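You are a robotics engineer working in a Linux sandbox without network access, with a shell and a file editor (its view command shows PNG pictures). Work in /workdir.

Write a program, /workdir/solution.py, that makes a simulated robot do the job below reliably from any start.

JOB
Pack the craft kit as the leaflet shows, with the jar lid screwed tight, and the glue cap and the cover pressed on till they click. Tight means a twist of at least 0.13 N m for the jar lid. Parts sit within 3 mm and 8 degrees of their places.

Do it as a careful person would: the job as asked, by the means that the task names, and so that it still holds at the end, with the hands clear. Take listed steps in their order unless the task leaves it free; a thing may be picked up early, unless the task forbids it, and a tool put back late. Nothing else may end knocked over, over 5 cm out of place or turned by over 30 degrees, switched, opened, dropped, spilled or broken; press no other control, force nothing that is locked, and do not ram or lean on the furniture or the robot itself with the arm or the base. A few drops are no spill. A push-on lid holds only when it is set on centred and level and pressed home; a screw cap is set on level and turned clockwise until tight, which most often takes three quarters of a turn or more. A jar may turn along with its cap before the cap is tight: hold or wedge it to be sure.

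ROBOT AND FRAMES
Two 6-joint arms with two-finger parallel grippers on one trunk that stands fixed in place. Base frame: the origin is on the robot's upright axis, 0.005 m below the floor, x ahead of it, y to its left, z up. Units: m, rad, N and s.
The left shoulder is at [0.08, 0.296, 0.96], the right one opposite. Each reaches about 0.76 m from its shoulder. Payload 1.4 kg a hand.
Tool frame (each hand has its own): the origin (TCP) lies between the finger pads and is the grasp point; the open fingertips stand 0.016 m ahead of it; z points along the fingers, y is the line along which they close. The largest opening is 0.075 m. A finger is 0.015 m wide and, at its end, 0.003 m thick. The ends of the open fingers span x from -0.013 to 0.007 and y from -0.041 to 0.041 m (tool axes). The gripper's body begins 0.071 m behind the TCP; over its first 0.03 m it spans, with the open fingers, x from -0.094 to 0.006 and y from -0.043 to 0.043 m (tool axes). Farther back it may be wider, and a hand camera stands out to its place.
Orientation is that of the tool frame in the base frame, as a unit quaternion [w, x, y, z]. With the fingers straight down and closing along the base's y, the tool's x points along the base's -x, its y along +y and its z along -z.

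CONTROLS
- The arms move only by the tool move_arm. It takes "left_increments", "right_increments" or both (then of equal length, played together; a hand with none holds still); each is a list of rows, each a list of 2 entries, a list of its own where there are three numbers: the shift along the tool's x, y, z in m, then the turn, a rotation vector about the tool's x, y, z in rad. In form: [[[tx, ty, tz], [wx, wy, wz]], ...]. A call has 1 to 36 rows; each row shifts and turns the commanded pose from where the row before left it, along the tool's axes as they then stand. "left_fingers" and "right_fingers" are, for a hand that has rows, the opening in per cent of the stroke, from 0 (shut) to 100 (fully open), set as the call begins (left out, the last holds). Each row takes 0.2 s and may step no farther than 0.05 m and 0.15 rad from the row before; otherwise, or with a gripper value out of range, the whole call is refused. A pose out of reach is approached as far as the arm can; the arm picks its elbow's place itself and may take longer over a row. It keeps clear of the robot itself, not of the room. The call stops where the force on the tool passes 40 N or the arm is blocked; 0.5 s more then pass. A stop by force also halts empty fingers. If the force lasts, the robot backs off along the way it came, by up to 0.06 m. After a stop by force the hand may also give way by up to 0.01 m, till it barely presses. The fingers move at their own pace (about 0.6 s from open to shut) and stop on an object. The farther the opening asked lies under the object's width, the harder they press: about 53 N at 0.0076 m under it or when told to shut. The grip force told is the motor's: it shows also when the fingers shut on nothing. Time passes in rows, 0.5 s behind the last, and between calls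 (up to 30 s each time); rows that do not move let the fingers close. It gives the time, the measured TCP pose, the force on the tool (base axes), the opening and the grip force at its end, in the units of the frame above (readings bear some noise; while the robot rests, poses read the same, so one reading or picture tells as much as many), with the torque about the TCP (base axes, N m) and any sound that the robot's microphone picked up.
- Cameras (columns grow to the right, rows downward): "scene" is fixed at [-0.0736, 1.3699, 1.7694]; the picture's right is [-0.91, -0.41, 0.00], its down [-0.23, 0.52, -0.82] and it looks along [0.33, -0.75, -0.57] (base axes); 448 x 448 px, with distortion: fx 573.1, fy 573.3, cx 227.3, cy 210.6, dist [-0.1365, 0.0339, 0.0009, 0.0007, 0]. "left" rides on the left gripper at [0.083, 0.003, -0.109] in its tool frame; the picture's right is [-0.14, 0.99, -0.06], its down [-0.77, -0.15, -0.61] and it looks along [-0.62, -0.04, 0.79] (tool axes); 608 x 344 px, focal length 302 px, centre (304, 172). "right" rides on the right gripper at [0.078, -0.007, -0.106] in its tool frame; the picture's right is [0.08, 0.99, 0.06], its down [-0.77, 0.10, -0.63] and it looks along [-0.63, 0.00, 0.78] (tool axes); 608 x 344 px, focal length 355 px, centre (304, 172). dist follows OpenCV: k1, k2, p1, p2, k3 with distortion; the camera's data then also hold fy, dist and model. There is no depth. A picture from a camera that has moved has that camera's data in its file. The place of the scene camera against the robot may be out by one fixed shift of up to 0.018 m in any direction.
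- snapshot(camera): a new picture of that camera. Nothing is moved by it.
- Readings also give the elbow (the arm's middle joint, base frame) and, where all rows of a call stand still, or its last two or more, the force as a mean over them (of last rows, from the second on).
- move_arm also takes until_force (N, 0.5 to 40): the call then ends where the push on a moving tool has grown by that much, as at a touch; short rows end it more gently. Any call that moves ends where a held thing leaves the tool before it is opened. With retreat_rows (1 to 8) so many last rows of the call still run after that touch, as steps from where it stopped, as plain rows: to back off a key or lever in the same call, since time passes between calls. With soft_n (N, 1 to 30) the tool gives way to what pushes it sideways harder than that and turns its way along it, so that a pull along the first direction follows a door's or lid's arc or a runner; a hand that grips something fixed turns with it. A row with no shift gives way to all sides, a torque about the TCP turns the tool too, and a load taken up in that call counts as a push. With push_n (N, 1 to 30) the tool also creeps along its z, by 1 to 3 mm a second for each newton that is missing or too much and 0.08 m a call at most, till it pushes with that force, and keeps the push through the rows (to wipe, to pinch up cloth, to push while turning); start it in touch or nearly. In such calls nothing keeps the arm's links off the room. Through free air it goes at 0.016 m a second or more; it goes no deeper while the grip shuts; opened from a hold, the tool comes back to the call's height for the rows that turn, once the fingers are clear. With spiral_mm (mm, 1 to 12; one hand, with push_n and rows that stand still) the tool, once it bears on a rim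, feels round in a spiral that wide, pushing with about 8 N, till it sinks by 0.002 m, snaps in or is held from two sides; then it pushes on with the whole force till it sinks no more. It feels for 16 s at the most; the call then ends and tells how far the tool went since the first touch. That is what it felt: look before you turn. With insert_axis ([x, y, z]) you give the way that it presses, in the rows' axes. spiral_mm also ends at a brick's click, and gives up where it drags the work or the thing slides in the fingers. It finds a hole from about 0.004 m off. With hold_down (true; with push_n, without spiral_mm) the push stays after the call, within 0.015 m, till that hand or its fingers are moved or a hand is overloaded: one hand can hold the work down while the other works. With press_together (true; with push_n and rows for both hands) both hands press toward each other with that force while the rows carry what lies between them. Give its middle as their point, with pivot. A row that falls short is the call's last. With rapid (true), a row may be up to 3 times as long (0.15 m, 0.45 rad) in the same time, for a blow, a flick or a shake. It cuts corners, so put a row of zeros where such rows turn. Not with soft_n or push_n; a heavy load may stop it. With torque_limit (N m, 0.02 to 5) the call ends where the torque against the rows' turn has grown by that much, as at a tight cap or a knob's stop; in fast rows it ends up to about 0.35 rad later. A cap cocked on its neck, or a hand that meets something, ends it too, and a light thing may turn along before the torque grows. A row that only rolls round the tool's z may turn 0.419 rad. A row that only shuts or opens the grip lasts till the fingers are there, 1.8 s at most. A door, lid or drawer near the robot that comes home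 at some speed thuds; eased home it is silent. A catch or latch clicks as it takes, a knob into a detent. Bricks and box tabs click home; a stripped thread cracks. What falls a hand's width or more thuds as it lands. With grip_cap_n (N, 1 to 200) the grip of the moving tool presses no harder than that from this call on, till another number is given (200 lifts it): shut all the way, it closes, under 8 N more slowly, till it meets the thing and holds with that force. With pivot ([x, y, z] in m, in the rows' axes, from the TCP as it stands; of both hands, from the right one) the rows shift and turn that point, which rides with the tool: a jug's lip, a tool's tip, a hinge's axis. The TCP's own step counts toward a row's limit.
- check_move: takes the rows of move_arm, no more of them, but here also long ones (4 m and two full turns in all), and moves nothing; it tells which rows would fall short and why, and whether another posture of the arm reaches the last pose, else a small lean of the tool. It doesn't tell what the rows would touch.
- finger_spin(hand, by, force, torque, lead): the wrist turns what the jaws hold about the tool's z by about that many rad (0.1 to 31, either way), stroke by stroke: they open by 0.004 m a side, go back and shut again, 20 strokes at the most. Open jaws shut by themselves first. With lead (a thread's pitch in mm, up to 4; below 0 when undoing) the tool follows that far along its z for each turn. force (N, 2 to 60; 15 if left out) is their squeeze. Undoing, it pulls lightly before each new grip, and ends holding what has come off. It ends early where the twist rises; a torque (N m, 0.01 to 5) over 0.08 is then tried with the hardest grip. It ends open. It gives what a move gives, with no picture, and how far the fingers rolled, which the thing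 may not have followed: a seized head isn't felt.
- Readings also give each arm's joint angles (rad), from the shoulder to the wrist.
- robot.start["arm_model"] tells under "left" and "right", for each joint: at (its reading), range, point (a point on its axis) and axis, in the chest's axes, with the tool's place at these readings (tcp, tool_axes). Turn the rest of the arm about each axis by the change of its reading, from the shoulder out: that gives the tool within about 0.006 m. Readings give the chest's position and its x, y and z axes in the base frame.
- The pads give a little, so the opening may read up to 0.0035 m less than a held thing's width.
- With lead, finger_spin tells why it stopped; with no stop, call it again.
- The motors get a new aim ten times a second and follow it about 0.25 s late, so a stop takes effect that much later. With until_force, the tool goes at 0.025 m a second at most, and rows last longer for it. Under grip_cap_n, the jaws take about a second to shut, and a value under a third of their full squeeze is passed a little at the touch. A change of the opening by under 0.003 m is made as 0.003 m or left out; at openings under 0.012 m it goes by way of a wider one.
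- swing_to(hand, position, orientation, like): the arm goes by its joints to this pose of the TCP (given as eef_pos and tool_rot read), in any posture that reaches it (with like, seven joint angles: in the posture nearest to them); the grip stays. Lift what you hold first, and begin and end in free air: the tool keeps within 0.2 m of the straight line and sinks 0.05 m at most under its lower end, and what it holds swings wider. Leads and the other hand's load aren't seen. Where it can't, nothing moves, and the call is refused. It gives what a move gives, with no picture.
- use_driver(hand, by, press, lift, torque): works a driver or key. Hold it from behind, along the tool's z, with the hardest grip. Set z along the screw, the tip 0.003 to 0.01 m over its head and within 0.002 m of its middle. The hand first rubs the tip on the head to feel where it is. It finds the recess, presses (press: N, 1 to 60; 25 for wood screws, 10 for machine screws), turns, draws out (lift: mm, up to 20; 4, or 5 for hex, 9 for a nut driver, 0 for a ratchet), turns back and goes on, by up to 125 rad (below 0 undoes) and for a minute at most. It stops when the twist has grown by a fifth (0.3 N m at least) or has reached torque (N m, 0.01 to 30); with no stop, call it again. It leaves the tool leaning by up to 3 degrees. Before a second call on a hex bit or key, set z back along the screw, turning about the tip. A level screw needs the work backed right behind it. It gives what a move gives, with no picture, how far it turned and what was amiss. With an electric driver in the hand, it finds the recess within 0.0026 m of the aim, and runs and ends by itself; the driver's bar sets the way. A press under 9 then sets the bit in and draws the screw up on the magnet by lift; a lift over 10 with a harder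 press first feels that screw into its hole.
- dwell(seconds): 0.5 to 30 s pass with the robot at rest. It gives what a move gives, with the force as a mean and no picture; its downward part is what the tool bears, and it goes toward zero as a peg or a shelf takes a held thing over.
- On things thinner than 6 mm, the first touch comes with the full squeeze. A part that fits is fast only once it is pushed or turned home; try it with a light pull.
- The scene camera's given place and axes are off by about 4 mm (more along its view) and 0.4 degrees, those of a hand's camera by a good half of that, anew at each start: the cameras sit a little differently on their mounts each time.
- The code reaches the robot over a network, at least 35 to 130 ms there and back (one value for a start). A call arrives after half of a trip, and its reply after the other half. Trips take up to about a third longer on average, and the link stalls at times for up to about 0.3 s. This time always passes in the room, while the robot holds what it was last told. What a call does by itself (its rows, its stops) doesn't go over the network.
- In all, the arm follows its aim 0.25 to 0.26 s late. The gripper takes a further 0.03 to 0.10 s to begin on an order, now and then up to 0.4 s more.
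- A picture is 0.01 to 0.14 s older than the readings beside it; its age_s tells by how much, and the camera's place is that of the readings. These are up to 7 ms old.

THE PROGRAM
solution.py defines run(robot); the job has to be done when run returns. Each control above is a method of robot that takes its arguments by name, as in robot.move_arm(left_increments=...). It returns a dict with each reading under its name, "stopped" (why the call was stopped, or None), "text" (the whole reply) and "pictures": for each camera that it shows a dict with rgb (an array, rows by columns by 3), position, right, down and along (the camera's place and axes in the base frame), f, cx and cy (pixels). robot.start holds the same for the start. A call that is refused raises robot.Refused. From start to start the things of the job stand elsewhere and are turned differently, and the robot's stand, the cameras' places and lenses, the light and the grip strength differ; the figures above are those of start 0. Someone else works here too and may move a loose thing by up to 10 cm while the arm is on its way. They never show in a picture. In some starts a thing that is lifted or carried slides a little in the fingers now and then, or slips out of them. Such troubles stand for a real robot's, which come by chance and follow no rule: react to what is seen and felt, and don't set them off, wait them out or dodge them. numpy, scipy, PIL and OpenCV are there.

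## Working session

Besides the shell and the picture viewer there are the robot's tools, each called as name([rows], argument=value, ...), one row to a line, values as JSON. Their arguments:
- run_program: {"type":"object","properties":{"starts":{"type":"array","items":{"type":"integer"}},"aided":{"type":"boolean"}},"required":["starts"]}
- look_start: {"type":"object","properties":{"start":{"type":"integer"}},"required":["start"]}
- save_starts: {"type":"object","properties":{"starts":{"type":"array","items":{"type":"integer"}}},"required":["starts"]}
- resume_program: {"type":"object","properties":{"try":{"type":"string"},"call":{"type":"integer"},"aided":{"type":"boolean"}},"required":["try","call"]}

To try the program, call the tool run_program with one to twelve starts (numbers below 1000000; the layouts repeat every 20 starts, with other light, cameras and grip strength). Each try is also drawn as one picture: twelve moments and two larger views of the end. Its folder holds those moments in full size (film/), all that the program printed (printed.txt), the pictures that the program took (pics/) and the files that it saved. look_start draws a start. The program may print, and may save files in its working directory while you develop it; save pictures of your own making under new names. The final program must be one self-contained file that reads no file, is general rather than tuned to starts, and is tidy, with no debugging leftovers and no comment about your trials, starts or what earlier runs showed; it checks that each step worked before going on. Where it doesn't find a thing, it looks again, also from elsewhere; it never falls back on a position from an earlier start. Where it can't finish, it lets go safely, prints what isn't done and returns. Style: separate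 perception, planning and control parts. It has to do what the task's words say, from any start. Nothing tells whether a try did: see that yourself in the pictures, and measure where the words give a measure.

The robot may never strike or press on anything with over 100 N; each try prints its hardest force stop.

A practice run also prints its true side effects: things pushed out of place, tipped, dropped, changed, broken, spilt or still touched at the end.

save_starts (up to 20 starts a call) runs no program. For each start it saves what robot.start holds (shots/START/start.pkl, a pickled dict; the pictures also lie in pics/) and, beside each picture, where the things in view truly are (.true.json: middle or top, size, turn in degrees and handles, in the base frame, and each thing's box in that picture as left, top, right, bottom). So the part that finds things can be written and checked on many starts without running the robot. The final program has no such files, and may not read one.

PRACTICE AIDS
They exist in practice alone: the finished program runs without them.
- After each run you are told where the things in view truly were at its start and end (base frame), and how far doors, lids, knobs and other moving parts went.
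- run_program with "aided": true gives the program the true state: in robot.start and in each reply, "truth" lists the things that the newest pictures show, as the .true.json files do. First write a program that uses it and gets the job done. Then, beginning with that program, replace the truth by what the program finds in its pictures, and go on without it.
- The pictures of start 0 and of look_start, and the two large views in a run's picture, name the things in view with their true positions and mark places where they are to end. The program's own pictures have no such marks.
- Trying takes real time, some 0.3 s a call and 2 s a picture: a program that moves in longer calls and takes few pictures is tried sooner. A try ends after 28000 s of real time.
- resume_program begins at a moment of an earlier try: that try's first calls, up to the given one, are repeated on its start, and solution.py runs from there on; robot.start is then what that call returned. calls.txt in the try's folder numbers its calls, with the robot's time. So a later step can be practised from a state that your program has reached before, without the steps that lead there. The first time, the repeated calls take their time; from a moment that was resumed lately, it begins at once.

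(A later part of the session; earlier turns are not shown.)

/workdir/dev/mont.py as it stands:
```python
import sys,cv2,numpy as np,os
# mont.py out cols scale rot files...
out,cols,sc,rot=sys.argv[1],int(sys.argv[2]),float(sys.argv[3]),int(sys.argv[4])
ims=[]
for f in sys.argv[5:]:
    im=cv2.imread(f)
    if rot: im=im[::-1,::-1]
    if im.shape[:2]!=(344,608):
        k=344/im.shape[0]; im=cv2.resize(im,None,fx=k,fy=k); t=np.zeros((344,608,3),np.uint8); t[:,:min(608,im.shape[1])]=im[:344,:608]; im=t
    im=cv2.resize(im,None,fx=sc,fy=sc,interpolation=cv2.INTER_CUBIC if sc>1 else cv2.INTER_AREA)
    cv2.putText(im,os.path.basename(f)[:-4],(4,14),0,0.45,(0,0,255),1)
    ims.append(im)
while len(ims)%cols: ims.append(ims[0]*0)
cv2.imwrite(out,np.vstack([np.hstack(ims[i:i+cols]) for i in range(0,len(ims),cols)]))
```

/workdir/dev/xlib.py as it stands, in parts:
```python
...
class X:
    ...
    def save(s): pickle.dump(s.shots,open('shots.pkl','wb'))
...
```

```bash
cd /workdir && cat src/s1b_kit.py; ls runs/080_start415/pics | tail -80 | tr '\n' ' '
```

```text
def ring(radius, z, arc=None):
    """Points round the axis; with arc, only that many rad to each side of the x axis."""
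    angles = np.linspace(-arc, arc, 4) if arc else np.arange(8) * np.pi / 4
    return np.c_[radius * np.cos(angles), radius * np.sin(angles), z + 0 * angles]


def spots(xs, ys, z):
    return np.array([(x, y, z) for x in xs for y in ys], float)


class Hold(NamedTuple):
    """A place to grip: the fingertips' height, the width, the direction across it (None: any), a handicap."""

    height: float
    width: float
    across: float | None = 0.0
    at: tuple = (0, 0)
    handicap: float = 0.0
    room: float = 16


class Part:
    """A kind of thing in the kit.

    period: the turn after which it looks the same (0 if round). seat: its place in the base.
    patches: (colour, points) that tell it from the others; a round part's x axis faces the camera.
    squeeze: the grip force for it. entry: how far over its seat it begins to engage.
    """

    def __init__(self, name, shape, period, seat, holds, patches, squeeze=25, entry=7):
        self.name, self.shape, self.period, self.holds, self.patches = name, shape, period, holds, patches
        self.seat, self.squeeze, self.entry = np.array(seat, float), squeeze, entry
        self.righted, self.stances = None, [self]


class Fallen(Part):
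    """A further stance of a part, a quarter turn on from the one before (righted): first lying, then upturned."""

    def __init__(self, part, period, patches, upturned_shape=None):
        manner, shape = ("upturned", upturned_shape) if upturned_shape else ("lying", Tipped(part.shape))
        height = max(shape.height / 2 - 9, 2.5)
        holds = [Hold(height, part.holds[0].width, side * np.pi / 2) for side in (-1, 1)]
        if not upturned_shape:  # by its ends, it can at least be laid elsewhere
            holds += [Hold(height, part.shape.height, across, handicap=4) for across in (0, np.pi)]
        super().__init__(f"{manner} {part.name}", shape, period, part.seat, holds, patches, part.squeeze)
        self.righted, self.stances = part.stances[-1], part.stances
        self.stances.append(self)


def turned_like(part, pose, model):
    """Of the poses in which the part looks the same, the one nearest to the model."""
    turn = yaw_of(inverse(pose) @ model)
    return pose @ upright(0, 0, 0, turn - wrap(turn, part.period) if part.period else turn)


def chalk(colour, x):
    shape = Shape((15, 66, 0), 15).block((15, 65.9, 0), 0.65, 14.6)
    for y in (-12.3, 12.3):
        shape.lines((-7.55, y, 1), (-7.55, y, 15.1), (7.55, y, 15.1), (7.55, y, 1))
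    return Part(colour + " chalk", shape, np.pi, (x, -26, 10),
                [Hold(8.3, 15), Hold(8.3, 66, np.pi / 2, handicap=0.6), Hold(7.5, 15, at=(0, 20), handicap=2)],
                [("black", ring(4, 15)), (colour, spots((-3, 3), (18, 28), 15)),
                 (colour, spots((-3, 3), (-18, -28), 15)), ("not black", ring(24, 7))])


CHALKS = [chalk(colour, -92 + 33 * i) for i, colour in enumerate(("orange", "yellow", "grey", "pink"))]
STAMP = Part("stamp",
             Shape((30, 30, 0), 27).block((29.9, 29.9, 0), 4.4, 26.7).loops((28, 28, 0), 0)
             .loops(disc(5.66), 27.5, contrast=DARKER).loops(disc(10.13), 27.5, contrast=DARK_LINE),
             np.pi / 2, (45, -40, 10), [Hold(10.5, 30)],
             [("ink", ring(1.5, 27)), ("wood", ring(12, 27))])
SPOOL = Part("spool",
             Shape(disc(17), 42).cone(16.5, 4, 16.5, 41, contrast=REDDER).cone(17, 38, 17, 42, opaque=False)
             .loops(disc(17), 0, 42).loops(disc(16.5), 4.5, contrast=REDDER)
             .loops(disc(17), 37.9, contrast=LESS_RED).loops(disc(4.6), 41, contrast=DARKER),
             0, (40, 41, 17), [Hold(16, 34)],
             [("yarn", ring(16, 22, 0.8)), ("pale wood", ring(11, 42)), ("not black", ring(16, 22, 0.8))], entry=24)
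ROLL = Part("sticker roll",
            Shape(disc(21), 20).cone(20.9, 0, 20.9, 19.9).loops(disc(20.9), 0.1, 19.9).pocket(disc(12.3), 1, 19.4),
            0, (84, -1, 17), [Hold(4.5, 42)],
            [("white", ring(16.5, 20)), ("shade", ring(4, 20))], entry=12)
BOTTLE = Part("glue bottle",
              Shape(disc(13), 60).cone(13.1, 0, 13.1, 39).cone(13.1, 39, 11, 43.6)
              .cone(5.6, 45, 5.6, 50).cone(5.6, 50, 2.1, 60).loops(disc(13.1), 1)
              .loops(disc(13.1), 10.7, contrast=DARKER).loops(disc(13.1), 15.6, contrast=LIGHTER)
              .loops(disc(11), 43.6).loops(disc(5.6), 44.8).loops(disc(2.1), 60),
              0, (-85, 40, 10), [Hold(17, 26), Hold(31, 26, handicap=4)],
              [("blue", ring(13, 13, 0.8)), ("label", ring(13, 37, 0.8)), ("white", ring(8, 45))], squeeze=18)
JAR = Part("glitter jar",
           Shape(disc(18), 43).cone(17.9, 0, 17.9, 32, opaque=False).cone(16.8, 2, 16.8, 30, contrast=GOLDEN)
           .loops(disc(17.8), 0).loops(disc(16.8), 1.9, 30, contrast=GOLDEN).loops(disc(15.4), 42.3),
           0, (-22, 40, 10), [Hold(14, 36), Hold(24, 36, handicap=4)],
           [("glitter", ring(11, 30.6)), ("dim glitter", ring(16.8, 16, 0.8)), ("clear", ring(-15.4, 38, 0.6))])
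CAP = Part("glue cap",
           Shape(disc(8.8), 20).cone(8.5, 0, 6.9, 20).loops(disc(8.5), 0.1).loops(disc(6.9), 20),
           0, (-85, 40, 54.6), [Hold(5, 17)],
           [("red", ring(3, 20)), ("red", ring(8, 10, 0.5)),
            ("not red", np.vstack([spots([0], (-16, 16), 10), (-15, 0, 20), (15, 0, 0)]))], entry=16)
LID = Part("jar lid",
           Shape(disc(18.5), 11).cone(18.4, 0, 18.4, 10.7).loops(disc(18.4), 0.8).loops(disc(18.2), 10.7),
           0, (-22, 40, 45), [Hold(2.5, 37)],
           [("black", ring(13, 11)), ("not black", ring(29, 5))], entry=8.5)
HANDLE = Shape((70, 16, 0), 101.5).block((68.6, 15.3, 0), 81, 99.6)
HANDLE_HULL = np.vstack([spots((-35, 35), (-8, 8), z) for z in (81, 100)])
COVER = Part("cover",
             Shape((234.6, 144.3, 10), 101.5, 2.5).block((68.6, 15.3, 0), 81, 99.6)
             .loops((231.9, 141.7, 9), 1.3, contrast=TEAL_LINE),
             np.pi, (0, 0, 4.5),
             [Hold(85, 16, np.pi / 2), Hold(85, 70, handicap=0.7), Hold(85, 16, np.pi / 2, (-16, 0), 4)],
             [("teal", ring(4, 99)), ("teal", spots((-29, -15, 15, 29), [0], 99)),
              ("not teal", spots((-50, 0, 50), (-30, 30), 92))], squeeze=45, entry=12.5)
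CARRIER = {CAP: BOTTLE, LID: JAR}
FASTENED = [CAP, LID, COVER]
PARTS = CHALKS + [STAMP, SPOOL, ROLL, BOTTLE, JAR] + FASTENED

FALLEN = [
    Fallen(STAMP, 2 * np.pi, [("wood", ring(5, 30)), ("wood", spots((-6, 10), (-11, 11), 30)),
                              ("rubber", spots([-11.5], (-8, 0, 8), 29))]),
    Fallen(SPOOL, np.pi, [("yarn", ring(7, 32)), ("pale wood", spots((-19, 19), (-4, 4), 33.5))]),
    Fallen(ROLL, np.pi, [("white", ring(8, 41)), ("white", spots((-8.5, 8.5), (-10, 0, 10), 40))]),
    Fallen(BOTTLE, 2 * np.pi, [("lit label", ring(4, 26)), ("white", spots((-25, 20), [0], 22)),
                               ("lit blue", spots([-17], (-5, 0, 5), 25.5))]),
    Fallen(JAR, 2 * np.pi, [("lit glitter", ring(5, 34)), ("lit glitter", spots([-15], (-6, 6), 33)),
                            ("clear", spots([16], (-6, 0, 6), 31))]),
    Fallen(CAP, 2 * np.pi, [("red", ring(3, 16)), ("not red", ring(19, 8))]),
    Fallen(LID, 2 * np.pi, [("black", ring(3, 36.5)), ("not black", ring(30, 18))]),
    Fallen(STAMP, np.pi / 2, [("rubber", ring(10, 27)), ("not red", ring(24, 27))],
           Shape((30, 30, 0), 27).block((29.9, 29.9, 0), 0.3, 22.6).loops((28, 28, 0), 27)),
    Fallen(CAP, 0, CAP.patches, Shape(disc(8.8), 20).cone(6.9, 0, 8.5, 20).loops(disc(6.9), 0).loops(disc(8.5), 20)),
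    Fallen(LID, 0, LID.patches, LID.shape)]
LID_MOUTH = Shape(disc(18.5), 11).loops(disc(15.9), 10.9, contrast=DARKER)  # all that tells an upturned lid


def base_shape():
    shape = Shape((240, 150, 12.5), 41, 3).block((240, 150, 12.5), 0, 4.5).block((226.4, 136.2, 6.5), 4.5, 17)
    for part in CHALKS + [STAMP, BOTTLE, JAR]:
        shape.pocket(part.shape.outline + [1.6, 1.6, 0 if part.period else 0.8], 10, 15.8, part.seat[:2])
    for part in CHALKS:
        shape.loops((12.2, 56.4, 0), 10, at=part.seat[:2])
    for part, radius, top in ((SPOOL, 3.8, 40), (ROLL, 11.3, 28.2)):
        shape.cone(radius, 17, radius, top, part.seat[:2]).loops(disc(radius), 17, top, at=part.seat[:2])
    return shape


BASE = Part("base", base_shape(), 2 * np.pi, (0, 0, 0),
            [Hold(20, 22.6, None, (84, -1))] + [Hold(11.5, 16.4, 0, (x, -26), 0.2, 13) for x in (-9.5, -75.5)], [], 45)
BY_THE_ROLL = Hold(21.5, 42, None, (84, -1))  # for the base, once the roll covers its hub
FINGERTIP = [(-26.8, 0, -10), (-6.6, 0, 16), (5.3, 0, 16), (5.3, 2.7, 16), (5.3, 7.8, -12)]

# Colours as (middle, spread) of the tones that View.tones gives.
PALETTE = {
    "teal": ((-0.51, 0.1, -0.25), (0.14, 0.12, 0.25)), "black": ((-0.03, 0.08, -0.65), (0.045, 0.07, 0.16)),
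    "orange": ((0.4, -0.3, -0.25), (0.09, 0.21, 0.19)), "yellow": ((0.06, -0.59, -0.13), (0.07, 0.18, 0.19)),
    "grey": ((-0.06, 0.15, -0.14), (0.04, 0.06, 0.17)), "pink": ((0.39, 0.31, -0.09), (0.09, 0.12, 0.18)),
    "ink": ((0.01, 0.0, -0.65), (0.06, 0.1, 0.16)), "wood": ((0.07, -0.09, -0.11), (0.05, 0.08, 0.16)),
    "yarn": ((0.42, -0.15, -0.43), (0.1, 0.18, 0.25)), "pale wood": ((0.07, -0.1, -0.06), (0.05, 0.08, 0.17)),
    "white": ((-0.06, 0.1, 0.1), (0.04, 0.06, 0.19)), "shade": ((-0.02, 0.03, -0.65), (0.04, 0.07, 0.23)),
    "blue": ((-0.05, 0.15, -0.54), (0.07, 0.12, 0.22)), "label": ((-0.03, 0.04, -0.01), (0.04, 0.08, 0.22)),
    "lit blue": ((-0.22, 0.45, -0.33), (0.1, 0.17, 0.22)), "lit label": ((-0.04, 0.05, 0.22), (0.04, 0.08, 0.2)),
    "lit glitter": ((0.03, -0.17, -0.13), (0.045, 0.075, 0.16)), "rubber": ((0.35, -0.05, -0.4), (0.12, 0.15, 0.22)),
    "red": ((0.53, 0.0, -0.42), (0.15, 0.2, 0.25)), "clear": ((-0.03, 0.06, 0.04), (0.03, 0.05, 0.15)),
    "glitter": ((0.03, -0.08, -0.11), (0.045, 0.09, 0.16)), "dim glitter": ((0.03, -0.05, -0.3), (0.045, 0.09, 0.18)),
}

628_right.json 628_right.png 630_right.json 630_right.png 632_right.json 632_right.png 634_right.json 634_right.png 636_right.json 636_right.png 638_right.json 638_right.png 640_right.json 640_right.png 642_right.json 642_right.png 646_left.json 646_left.png 648_left.json 648_left.png 650_left.json 650_left.png 652_left.json 652_left.png 654_left.json 654_left.png 656_left.json 656_left.png 658_left.json 658_left.png 660_left.json 660_left.png 663_right.json 663_right.png 665_right.json 665_right.png 667_right.json 667_right.png 669_right.json 669_right.png 671_right.json 671_right.png 673_right.json 673_right.png 675_right.json 675_right.png 677_right.json 677_right.png 681_left.json 681_left.png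 683_left.json 683_left.png 685_left.json 685_left.png 687_left.json 687_left.png 689_left.json 689_left.png 691_left.json 691_left.png 693_left.json 693_left.png 695_left.json 695_left.png 698_right.json 698_right.png 700_right.json 700_right.png 702_right.json 702_right.png 704_right.json 704_right.png 706_right.json 706_right.png 708_right.json 708_right.png 710_right.json 710_right.png 712_right.json 712_right.png 
```

```bash
cd /workdir && ls runs/080_start415/pics | grep png | awk -F_ '$1>=372 && $1<=480' | tr '\n' ' '; echo; f=$(ls runs/080_start415/pics/*.png | awk -F/ '{split($4,a,"_"); if (a[1]>=400 && a[1]<=468) print}'); python dev/mont.py v/a.png 5 0.6 0 $f; sed -n 450,490p runs/080_start415/calls.txt | tr '\n' ';'; ls runs/080_start415; cat dev/x_mid.py
```

```text
373_left.png 378_left.png 380_left.png 383_left.png 392_left.png 394_left.png 399_left.png 401_left.png 404_left.png 408_left.png 410_left.png 412_left.png 415_left.png 417_left.png 419_left.png 423_left.png 429_left.png 432_left.png 435_left.png 439_left.png 444_left.png 446_left.png 450_left.png 455_left.png 461_left.png 468_left.png 473_left.png 475_left.png 478_left.png 480_left.png 
450 668.9 s snapshot;451 671.1 s move_arm;452 671.1 s snapshot;453 674.0 s move_arm;454 674.0 s snapshot;455 676.5 s move_arm;456 676.5 s snapshot;457 678.5 s move_arm;458 678.6 s snapshot;459 681.0 s move_arm;460 681.1 s snapshot;461 683.5 s move_arm;462 683.6 s snapshot;463 686.6 s move_arm;464 686.6 s snapshot;465 689.7 s move_arm;466 691.9 s move_arm;467 691.9 s snapshot;468 694.2 s move_arm;469 694.2 s snapshot;470 697.3 s move_arm;471 697.3 s snapshot;472 699.7 s move_arm;473 699.8 s snapshot;474 701.8 s move_arm;475 701.9 s snapshot;476 704.4 s move_arm;477 704.5 s snapshot;478 706.9 s move_arm;479 707.0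 s snapshot;480 710.0 s move_arm;481 710.0 s snapshot;482 743.0 s move_arm;483 745.0 s move_arm;484 745.1 s snapshot;485 747.3 s move_arm;486 747.4 s snapshot;487 750.4 s move_arm;488 750.5 s snapshot;489 752.9 s move_arm;490 752.9 s snapshot;calls.txt
film
film.png
pics
printed.txt
solution.py
def MAIN(P):
    for p in CHALKS+[STAMP]: P.scene.seated[p]=p.seat
    for h in HANDS: P.arms.play(h,[STILL]*3,0.075)
    P.planner.rounds=1
    P.pack()
```

View /workdir/v/a.png

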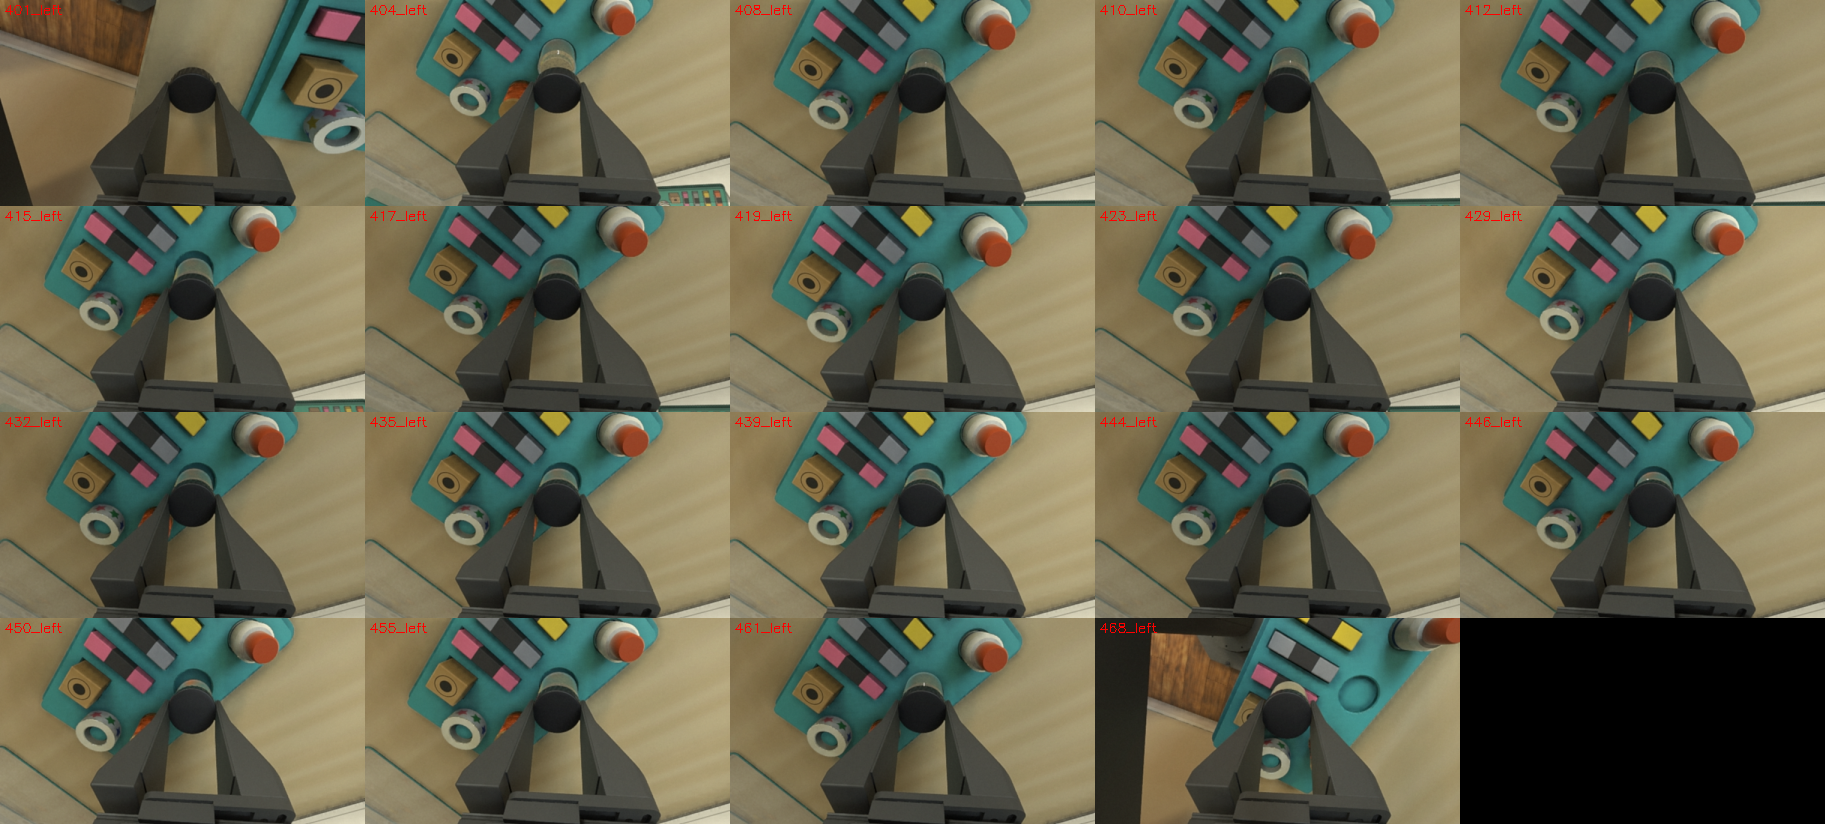

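```bash
cd /workdir && python - <<'E'
from PIL import Image
import glob
ims=[]
for n in (410,412,415,419,439,461):
    im=Image.open(f'runs/080_start415/pics/{n}_left.png').crop((240,60,400,200)).resize((640,560),Image.LANCZOS)
    ims.append(im)
M=Image.new('RGB',(1920,1120))
for i,im in enumerate(ims): M.paste(im,((i%3)*640,(i//3)*560))
M.point(lambda v:min(255,int(255*(v/255)**0.7))).save('v/a.png')
E
cat runs/080_start415/pics/412_left.json; echo; sed -n 335,372p runs/080_start415/calls.txt | tr '\n' ';'; cat dev/build.py; cat dev/x_lid.py; ls dev
```

```text
{"position": [0.364, 0.0815, 0.911], "right": [0.565, 0.8201, -0.0905], "down": [0.6665, -0.3889, 0.636], "along": [0.4864, -0.4196, -0.7665], "f": 312.7, "cx": 304.0, "cy": 172.0, "age_s": 0.056}
335 498.8 s move_arm;336 499.7 s move_arm;337 500.7 s move_arm;338 501.7 s move_arm;339 501.7 s snapshot;340 503.0 s move_arm;341 503.1 s snapshot;342 506.0 s move_arm;343 506.1 s snapshot;344 508.0 s move_arm;345 509.5 s move_arm;346 511.1 s move_arm;347 512.7 s move_arm;348 514.2 s move_arm;349 515.4 s move_arm;350 517.5 s move_arm;351 520.7 s move_arm;352 520.8 s snapshot;353 522.0 s move_arm;354 522.1 s snapshot;355 524.3 s move_arm;356 525.5 s move_arm;357 526.6 s move_arm;358 528.6 s move_arm;359 528.6 s snapshot;360 530.9 s move_arm;361 530.9 s snapshot;362 534.2 s move_arm;363 534.2 s snapshot;364 536.5 s move_arm;365 537.5 s move_arm;366 538.4 s move_arm;367 538.5 s snapshot;368 540.4 s move_arm;369 540.4 s snapshot;370 543.4 s move_arm;371 543.4 s snapshot;372 545.2 s move_arm;import glob,sys
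s=''.join(open(f).read() for f in sorted(glob.glob('/workdir/src/s*.py')))
if len(sys.argv)<2 or sys.argv[1]!='final':
    for f in ['hooks']+sys.argv[1:]: s+=f"\nexec(compile(open('/workdir/dev/{f}.py').read(),'{f}','exec'))\n"
open('/workdir/solution.py','w').write(s)
# resume with the lid's first sink judged as failed
_sk=Packer.sink; _st={'n':0}
def _sink(s,move,aim,h):
    r=_sk(s,move,aim,h)
    if move.part is LID:
        _st['n']+=1
        if _st['n']==1: return False
    return r
Packer.sink=_sink
_wrap(Packer,'gauge',lambda s,r,m,**a:LOG(' gauge jar',TRUE(JAR)))
_un=Scene.undone
Scene.undone=lambda s:[p for p in _un(s) if p is not COVER and p not in s.seated]
__pycache__
ba.pkl
ba.py
basefits.pkl
bias.py
build.py
calib.pkl
cases.pkl
cases.py
colours.pkl
colours2.pkl
cols.pkl
cols.py
cov.py
cover.py
crop2.py
crops.py
ctx
data.py
drags.txt
e_.py
ed.py
endcheck.py
final_030.py
final_043.py
final_065.py
final_068.py
final_072.py
final_079.py
find_new.pkl
find_new.txt
find_old.pkl
fing.py
fit_b.py
fit_c.py
fit_e.py
fit_f.py
fit_p.py
fit_q.py
fuzz.py
gone.pkl
gz.py
hand.py
hist.py
hooks.py
judge.py
kin.py
lay.py
layouts.pkl
leaf.py
lg
lid.txt
ls.py
models.py
mont.py
ortho.py
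ov.py
prof
rect.py
resume.txt
show.py
side.py
src_057
src_062
src_065
src_068
src_074
src_before_righting
st.py
summ
surveys.py
syn_a.txt
syn_b.txt
t_.py
t_2.py
t_3.py
t_4.py
t_bias.py
t_cap.py
t_cast.py
t_chain.py
t_doubt.py
t_fall.py
t_fall2.py
t_fall3.py
t_find.py
t_fing.py
t_fol.py
t_fol2.py
t_gone.py
t_grip.py
t_hand.py
t_hand2.py
t_hang.py
t_held.py
t_hollow.py
t_jar.py
t_noway.py
t_pal.py
t_pal2.py
t_pal3.py
t_plan.py
t_right.py
t_seat.py
t_seat2.py
t_seat3.py
t_sheet.py
t_sink.py
t_sink2.py
t_spool.py
t_spool2.py
t_spool3.py
t_spool4.py
t_spool5.py
t_spool6.py
t_sunk.py
t_syn.py
t_syn2.py
t_x.py
tip.txt
tips.py
tmp_c.py
vis.py
where.py
x_drag.py
x_end.py
x_far.py
x_lid.py
x_mid.py
x_play.py
x_res.py
x_spool.py
x_stiff.py
x_thr.py
x_tip.py
xlib.py
zoom.py
zoomp.py
```

View /workdir/v/a.png

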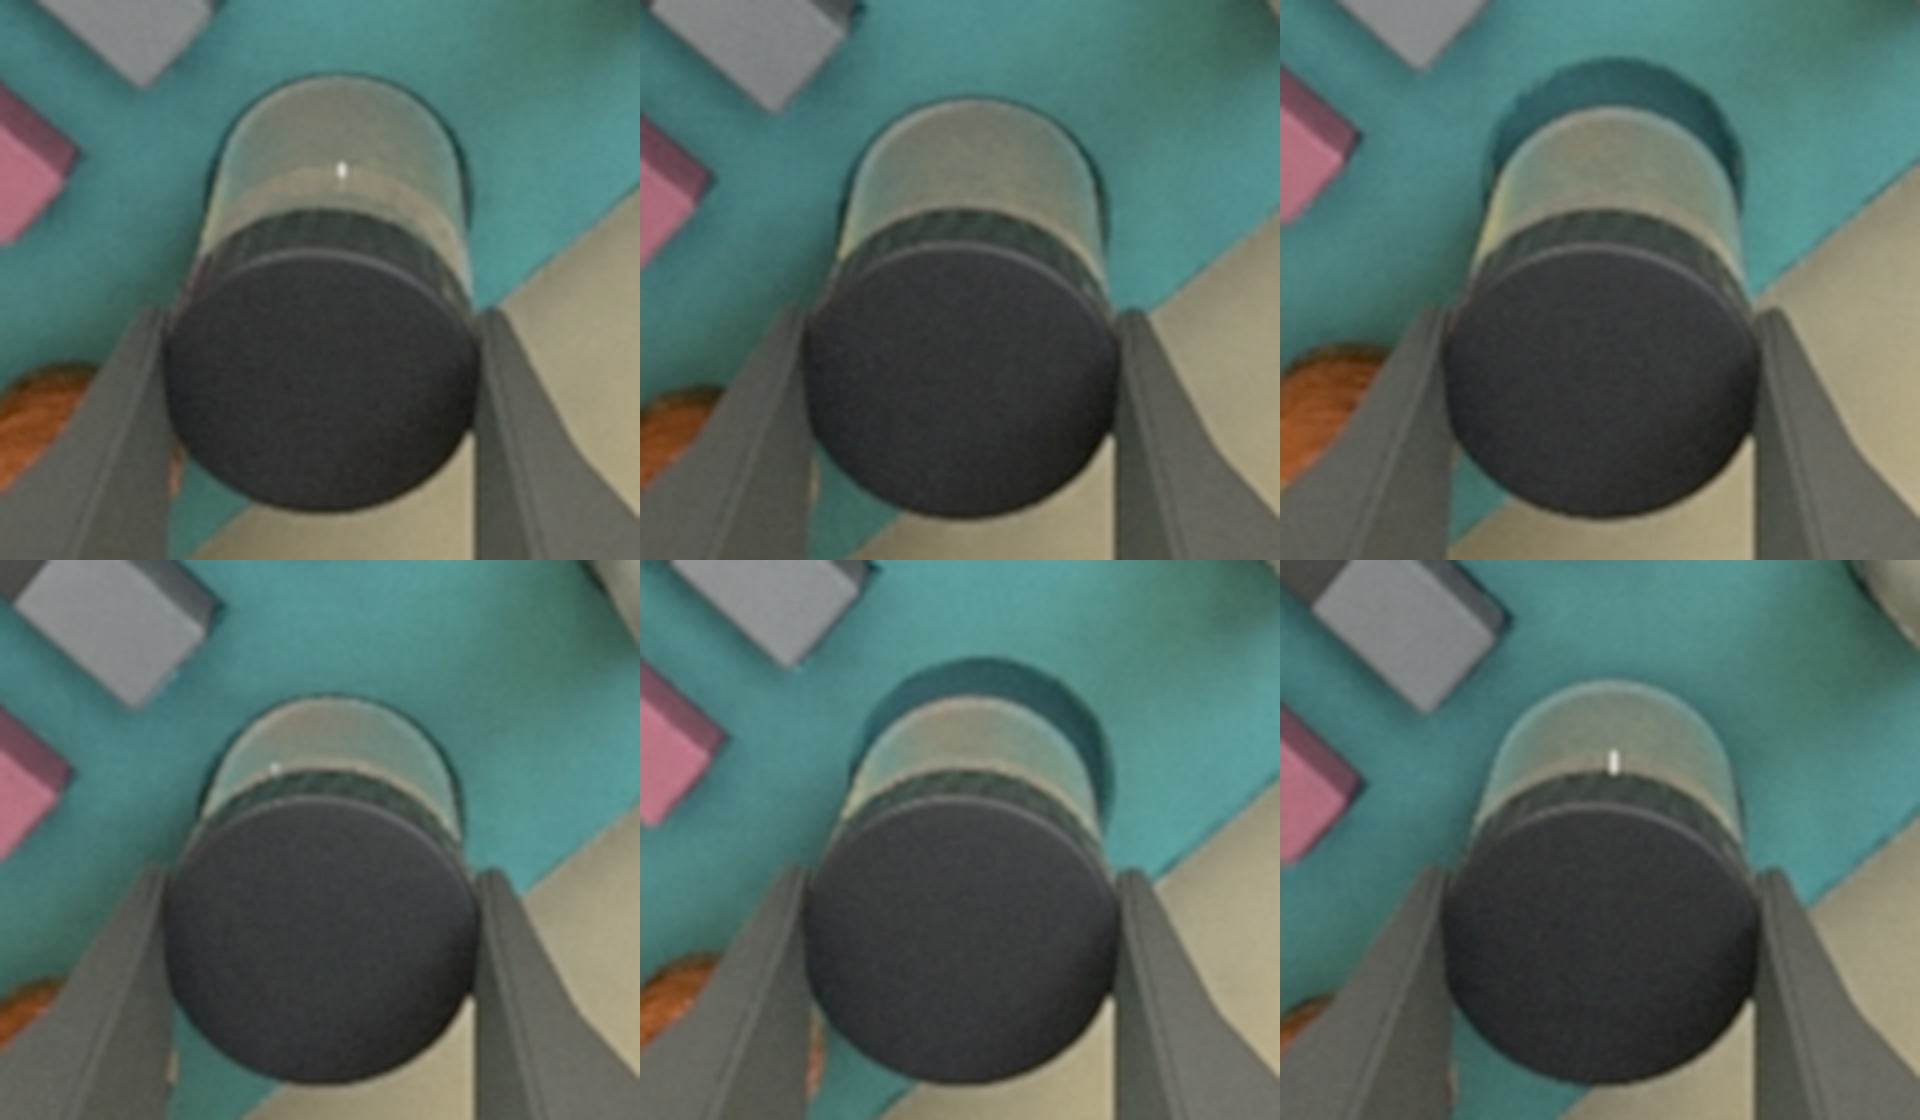

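```bash
cd /workdir && cat dev/hooks.py; cat dev/data.py; cat dev/t_hang.py; cat dev/t_sink2.py | head -50; head -c 1500 dev/lid.txt
```

```text
# dev only: logs to log.txt, keeps views (views.pkl) and planner states (state_CALL.pkl)
import pickle,time,traceback
np.set_printoptions(suppress=True,precision=1,linewidth=220)
_H=dict(n=0,pic=0,f=None,depth=0)
def LOG(*a):
    if _H['f'] is None: _H['f']=open('log.txt','w',buffering=1)
    print(*a,file=_H['f'])
def TW(a,b): return twist_between(a,b)*([1000]*3+[57.3]*3)
class _R:
    def __init__(s,r): s.r=r; s.start=r.start; s.Refused=r.Refused
    def __getattr__(s,name):
        def f(**kw):
            _H['n']+=1; r=getattr(s.r,name)(**kw)
            if name=='snapshot':
                _H['pic']+=1; _H['last']=r; LOG(f"  #{_H['n']} pic {_H['pic']}"); return r
            h=kw.get('hand') or ('left' if 'left_increments' in kw else 'right')
            ex=' | '.join(l for l in r['text'].split('\n') if not l.startswith(('time','left_','right_','chest','left joints allow','right joints allow','head')))
            o={k:v for k,v in kw.items() if not k.endswith(('increments','axis','fingers'))}
            LOG(f"  {'!' if ex else ''}#{_H['n']} {name[:4]} {h[0]} n{len(kw.get(h+'_increments',[]))} t{r.get('time')}",np.array(r[h+'_eef_pos'])*1000,'F',np.array(r[h+'_wrist_force']),'Mz',r[h+'_moment'][2],'o',r[h+'_opening'],o or '',ex)
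            return r
        return f
def _wrap(cls,name,after=None,before=None):
    g=getattr(cls,name)
    def f(s,*a,**k):
        if before: before(s,*a,**k)
        r=g(s,*a,**k)
        if after: after(s,r,*a,**k)
        return r
    setattr(cls,name,f)
def _look(s,v,h):
    v.id=_H['pic']; pic=dict(_H['last']['pictures'][h]); pic['rgb']=cv2.imencode('.png',pic['rgb'])[1]
    pickle.dump(dict(pic=pic,st={k:x for k,x in s.readings.items() if k not in('pictures','truth','text')},cam=h,truth=_H['last'].get('truth'),state=_state(_H['P'])),open(f'v{v.id:03d}.pkl','wb'))
_wrap(Arms,'look',_look)
def _f0(s,h,path,*a,**k): _H['f0']=(h,s.joints(h),path[-1].copy(),s.slack[h].copy(),_H['n'])
def _f1(s,r,h,*a,**k): pickle.dump((*_H['f0'],s.slack[h].copy(),s.joints(h),s.push,s.load(h),k.get('rest',1)),open('follow.pkl','ab'))
_wrap(Arms,'follow',_f1,_f0)
ALL=[s for p in PARTS+[BASE] for s in p.stances]
_SH={id(p.shape):p.name for p in ALL[::-1]}
def _fit(s,r,*a,**k):
    sh=s.shape.members[0][0] if isinstance(s.shape,Group) else s.shape
    if _H['depth'] or not s.count or id(sh) not in _SH: return
    LOG(f"    fit {s.view.id} {_SH[id(sh)]} q{s.quality:.2f} c{getattr(s,'colours',1):.2f} sh{s.share:.2f} n{s.count}",TW(s.guess,s.pose))
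    pickle.dump((s.view.id,_SH[id(sh)],inverse(s.view.camera)@s.pose,s.size),open('fits.pkl','ab'))
_wrap(Sighting,'__init__',_fit); _wrap(Fit,'__init__',lambda s,r,*a,**k:type(s) is Fit and _fit(s,r))
def _in(s,*a,**k): _H['depth']+=1
def _out(s,r,*a,**k):
    _H['depth']-=1
    if len(a)>1: LOG(' FIND',{p.name:(s.loose[p][:2,3]*1000).round().tolist() if p in s.loose else None for p in a[1]})
_wrap(Scene,'find_parts',_out,_in); _wrap(Scene,'find_base',_out,_in)
def _state(P):
    sc=P.scene; C=sc.calibration
    return dict(state=C.state.copy(),cov=C.covariance.copy(),mounts=C.mounts,tt=dict(C.table_colours),loose={p.name:x for p,x in sc.loose.items()},seated={p.name:x for p,x in sc.seated.items()},held=sc.held and sc.held.name,in_hand=sc.in_hand,fast=[p.name for p in sc.fast],foot=P.space.footprints,working=P.working)
def _ex(s,m):
    pickle.dump(_state(s),open(f"state_{_H['n']}.pkl",'wb'))
    LOG(f"MOVE @{_H['n']} {m.part.name} {m.kind} {m.hand} lean{np.arccos(min(1,-m.grasp[2,2]))*57:.0f} w{m.hold and m.hold.width} cost{m.cost:.1f}",m.start[:2,3]*1000,m.goal[:2,3]*1000,f'cpu{time.process_time():.0f}')
_wrap(Packer,'execute',before=_ex)
_TN={STAMP:'stamp block',SPOOL:'yarn spool',ROLL:'sticker roll',BOTTLE:'glue bottle',JAR:'glitter jar',CAP:'bottle cap',LID:'jar lid',COVER:'kit cover',BASE:'kit base'}
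def TRUE(part):
    T=_H['last'].get('truth') or []; b=[t for t in T if t['name']=='kit base']; ts=[t for t in T if t['name']==_TN.get(part,'chalk pastel')]
    if not b or not ts: return ''
    b=b[0]; R=rot(UP*np.radians(b['yaw'])); k=b['size'][0]/0.24
    d,t=min(((((np.array(t['centre'])-b['centre'])@R*1000-part.seat*k)[:2],t) for t in ts),key=lambda x:norm(x[0]))
    return f"TRUE {d} z{(np.array(t['foot_top_z'])-b['foot_top_z'][0])*1000-part.seat[2]*k} tilt{t['tilt']} yaw{t['yaw']-b['yaw']}"
_wrap(Packer,'gauge',lambda s,r,m,**a:LOG(' gauge'+'S'*len(a),TW(r[2],r[1]),TRUE(m.part)))
_wrap(Packer,'execute',lambda s,r,m:m.kind in('seat','screw','press') and LOG(' DONE',m.part.name,TRUE(m.part),*([round(s.screwed,1),LID in s.scene.fast]*(m.kind=='screw'))))
_wrap(Scene,'observe_seated',lambda s,r,v,p,b:LOG(' seated' if r else ' DOUBT',p.name,r,TRUE(p)))
_wrap(Scene,'fingertips_over',lambda s,r,*a:LOG(f' gauge tips {r*1000:.1f}'))
_wrap(Fit,'departure',lambda s,r:LOG(f'    dep {r:.2f}'))
_si=Setback.__init__
def _sb(s,*a): LOG('SETBACK' if 'torque grew' not in a[0] else ' torque',*a); _si(s,*a)
Setback.__init__=_sb
def restore(P,st):
    N={p.name:p for p in ALL}; C=P.calibration; sc=P.scene
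    C.state,C.covariance,C.mounts=st['state'].copy(),st['cov'].copy(),st['mounts']; sc.loose={N[n]:x for n,x in st['loose'].items()}; sc.seated={N[n]:(st['seated'][n] if isinstance(st['seated'],dict) else N[n].seat) for n in st['seated']}; sc.base_found=True
    C.table_colours={h:(t if t[0]>5 else (np.exp(t[2])-8)*np.exp([t[0],0,t[1]])/np.exp([t[0],0,t[1]]).mean()) for h,t in (st.get('tt') or dict.fromkeys(HANDS,np.array([0.07,-0.18,5.0]))).items()}
    sc.fast={N[n] for n in st.get('fast',['glue cap'])}; sc.held=N.get(st['held']); sc.in_hand=st['in_hand']; P.space.footprints=st['foot']; P.space.learn(); P.working=st['working']
def MAIN(P): P.pack()
def run(robot):
    _H.update(n=0,pic=0,f=None,depth=0); P=_H['P']=Packer(_R(robot))
    try: MAIN(P)
    except Exception: LOG('CRASH',traceback.format_exc()); print(traceback.format_exc()[-400:])
    LOG('END',[p.name for p in P.scene.undone()],f'cpu{time.process_time():.0f}')
# views of aided runs with the true poses of the parts (through the base fit)
from models import *
TN={STAMP:'stamp block',SPOOL:'yarn spool',ROLL:'sticker roll',BOTTLE:'glue bottle',JAR:'glitter jar',CAP:'bottle cap',LID:'jar lid',COVER:'kit cover',BASE:'kit base'}
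ALL=[s for p in PARTS+[BASE] for s in p.stances]; N={p.name:p for p in ALL}
def fits(d):
    F=[]; f=open(d+'/fits.pkl','rb')
    try:
        while 1: F.append(pickle.load(f))
    except EOFError: return F
def scene_of(st):
    sc=Scene(); C=sc.calibration
    C.state,C.covariance,C.mounts=st['state'].copy(),st['cov'].copy(),st['mounts']; sc.loose={N[n]:x for n,x in st['loose'].items()}; sc.seated={N[n]:x for n,x in st['seated'].items()}
    sc.base_found=True; sc.fast={N[n] for n in st['fast']}; sc.held=N.get(st['held']); sc.in_hand=st['in_hand']; return sc
def raw(d,i): return pickle.load(open(f'{d}/v{i:03d}.pkl','rb'))
@functools.cache
def tints(d):
    C=Calibration(); C.see_table([get(d,i,False)[0] for i in survey_ids(d)]); return C.table_colours
def survey_ids(d):
    k=next(i for i in range(1,8) if raw(d,i)['st'][raw(d,i)['cam']+'_opening']<0.02); return range(k,k+16)
def get(d,i,tint=True):
    s=raw(d,i); s['pic']['rgb']=cv2.imdecode(s['pic']['rgb'],1); v=View(s['pic'],s['st'],s['cam']); v.rgb=s['pic']['rgb']; v.id=i; v.truth=s['truth']
    sc=scene_of(s['state']); sc.calibration.table_colours=tints(d) if tint else {}; sc.calibration.place(v); return v,sc
def true_in_base(v,part,near):
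    b=[t for t in v.truth if t['name']=='kit base']; ts=[t for t in v.truth if t['name']==TN.get(part,'chalk pastel')]
    if not b or not ts: return None,None
    b=b[0]; B=upright(*b['centre'][:2],(b['foot_top_z'][0]+b['centre'][2]-b['size'][2]/2)/2,np.radians(b['yaw']))
    P=[(inverse(B)@upright(*t['centre'][:2],(t['centre'][2]+sum(t['foot_top_z']))/3-t['size'][2]/2,np.radians(t['yaw'])),t) for t in ts]
    return min(P,key=lambda p:norm((p[0]-near)[:3,3]))
def rundirs(*pats): return [d for p in pats for d in sorted(glob.glob(f'/workdir/runs/{p}*'))]
from data import *
import sys,re
np.set_printoptions(suppress=True,precision=2,linewidth=200)
def pics(d,name):
    on=False; out=[]; last=None
    for l in open(d+'/log.txt'):
        if l.startswith('MOVE'): on=f' {name} seat' in l
        m=re.search(r' pic (\d+)$',l)
        if m: last=int(m[1])
        m=re.match(r' gauge \[(.*?)\]',l)
        if m and on and float(m[1].split()[2])<(15 if name=='jar lid' else 22): out.append(last)
    return out
for name in ('jar lid',):
  for d in rundirs(*sys.argv[1:]):
    for i in pics(d,name):
        v,sc=get(d,i); part=sc.held; base=sc.observe_base(v)
        if base is None: continue
        sc.observe_held(v); pose=v.tool@sc.in_hand; car=CARRIER[part]; seat=sc.seat(car,base); g=sc.in_kit(car); hid=sc.in_front(v,car,seat)
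        a=Sighting(v,car,sc.size,seat,LEVEL_IN_SEAT,hid,group=g)
        print(d[-12:],i,sc.jar_hangs(v)); continue
        print(d[-12:],i,np.array([a.quality,b.quality,b.quality-a.quality]),a.count,b.count,(b.pose-seat)[:3,3]*1000)
import re,glob,numpy as np,sys
np.set_printoptions(suppress=True,precision=1,linewidth=200)
part=sys.argv[1]; seqs=[]
for f in sorted(g for r in sys.argv[2:] for g in glob.glob(f'runs/{r}*/log.txt')):
    cur=None
    for l in open(f):
        if l.startswith('MOVE'):
            cur=[] if part+' seat' in l else None
            if cur is not None: seqs.append((f[5:17],cur))
        m=re.search(r'move . n\d+ \S+ \[(.*?)\] F \[(.*?)\]',l)
        if m: F=float(m[2].split()[2]); prev,pos=(pos if 'pos' in dir() else 0),np.array(m[1].split(),float)
        m=re.match(r' gaugeS \[(.*?)\] TRUE \[(.*?)\] z\[(.*?)\] tilt(\d+)',l)
        if m and cur is not None:
            s=np.array(m[1].split(),float); z=np.array(m[3].split(),float); xy=np.array(m[2].split(),float)
            cur.append(np.r_[np.hypot(*s[:2]),s[2],np.hypot(s[3],s[4]),np.hypot(*xy),z,int(m[4]),F,pos-prev])
seqs=[s for s in seqs if s[1]]
n=2 if part=='spool' else 1
one=np.array([s[1][-1] for s in seqs if len(s[1])==n]); print(len(seqs),len(one))
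print('cols: seen xy z tilt | true xy zlo zhi tilt | F | dtool')
for q in (0,5,50,95,100): print(q,np.percentile(one,q,axis=0))
for f,c in seqs:
    if len(c)>n:
        for r in c: print(f,r)
3 0
```

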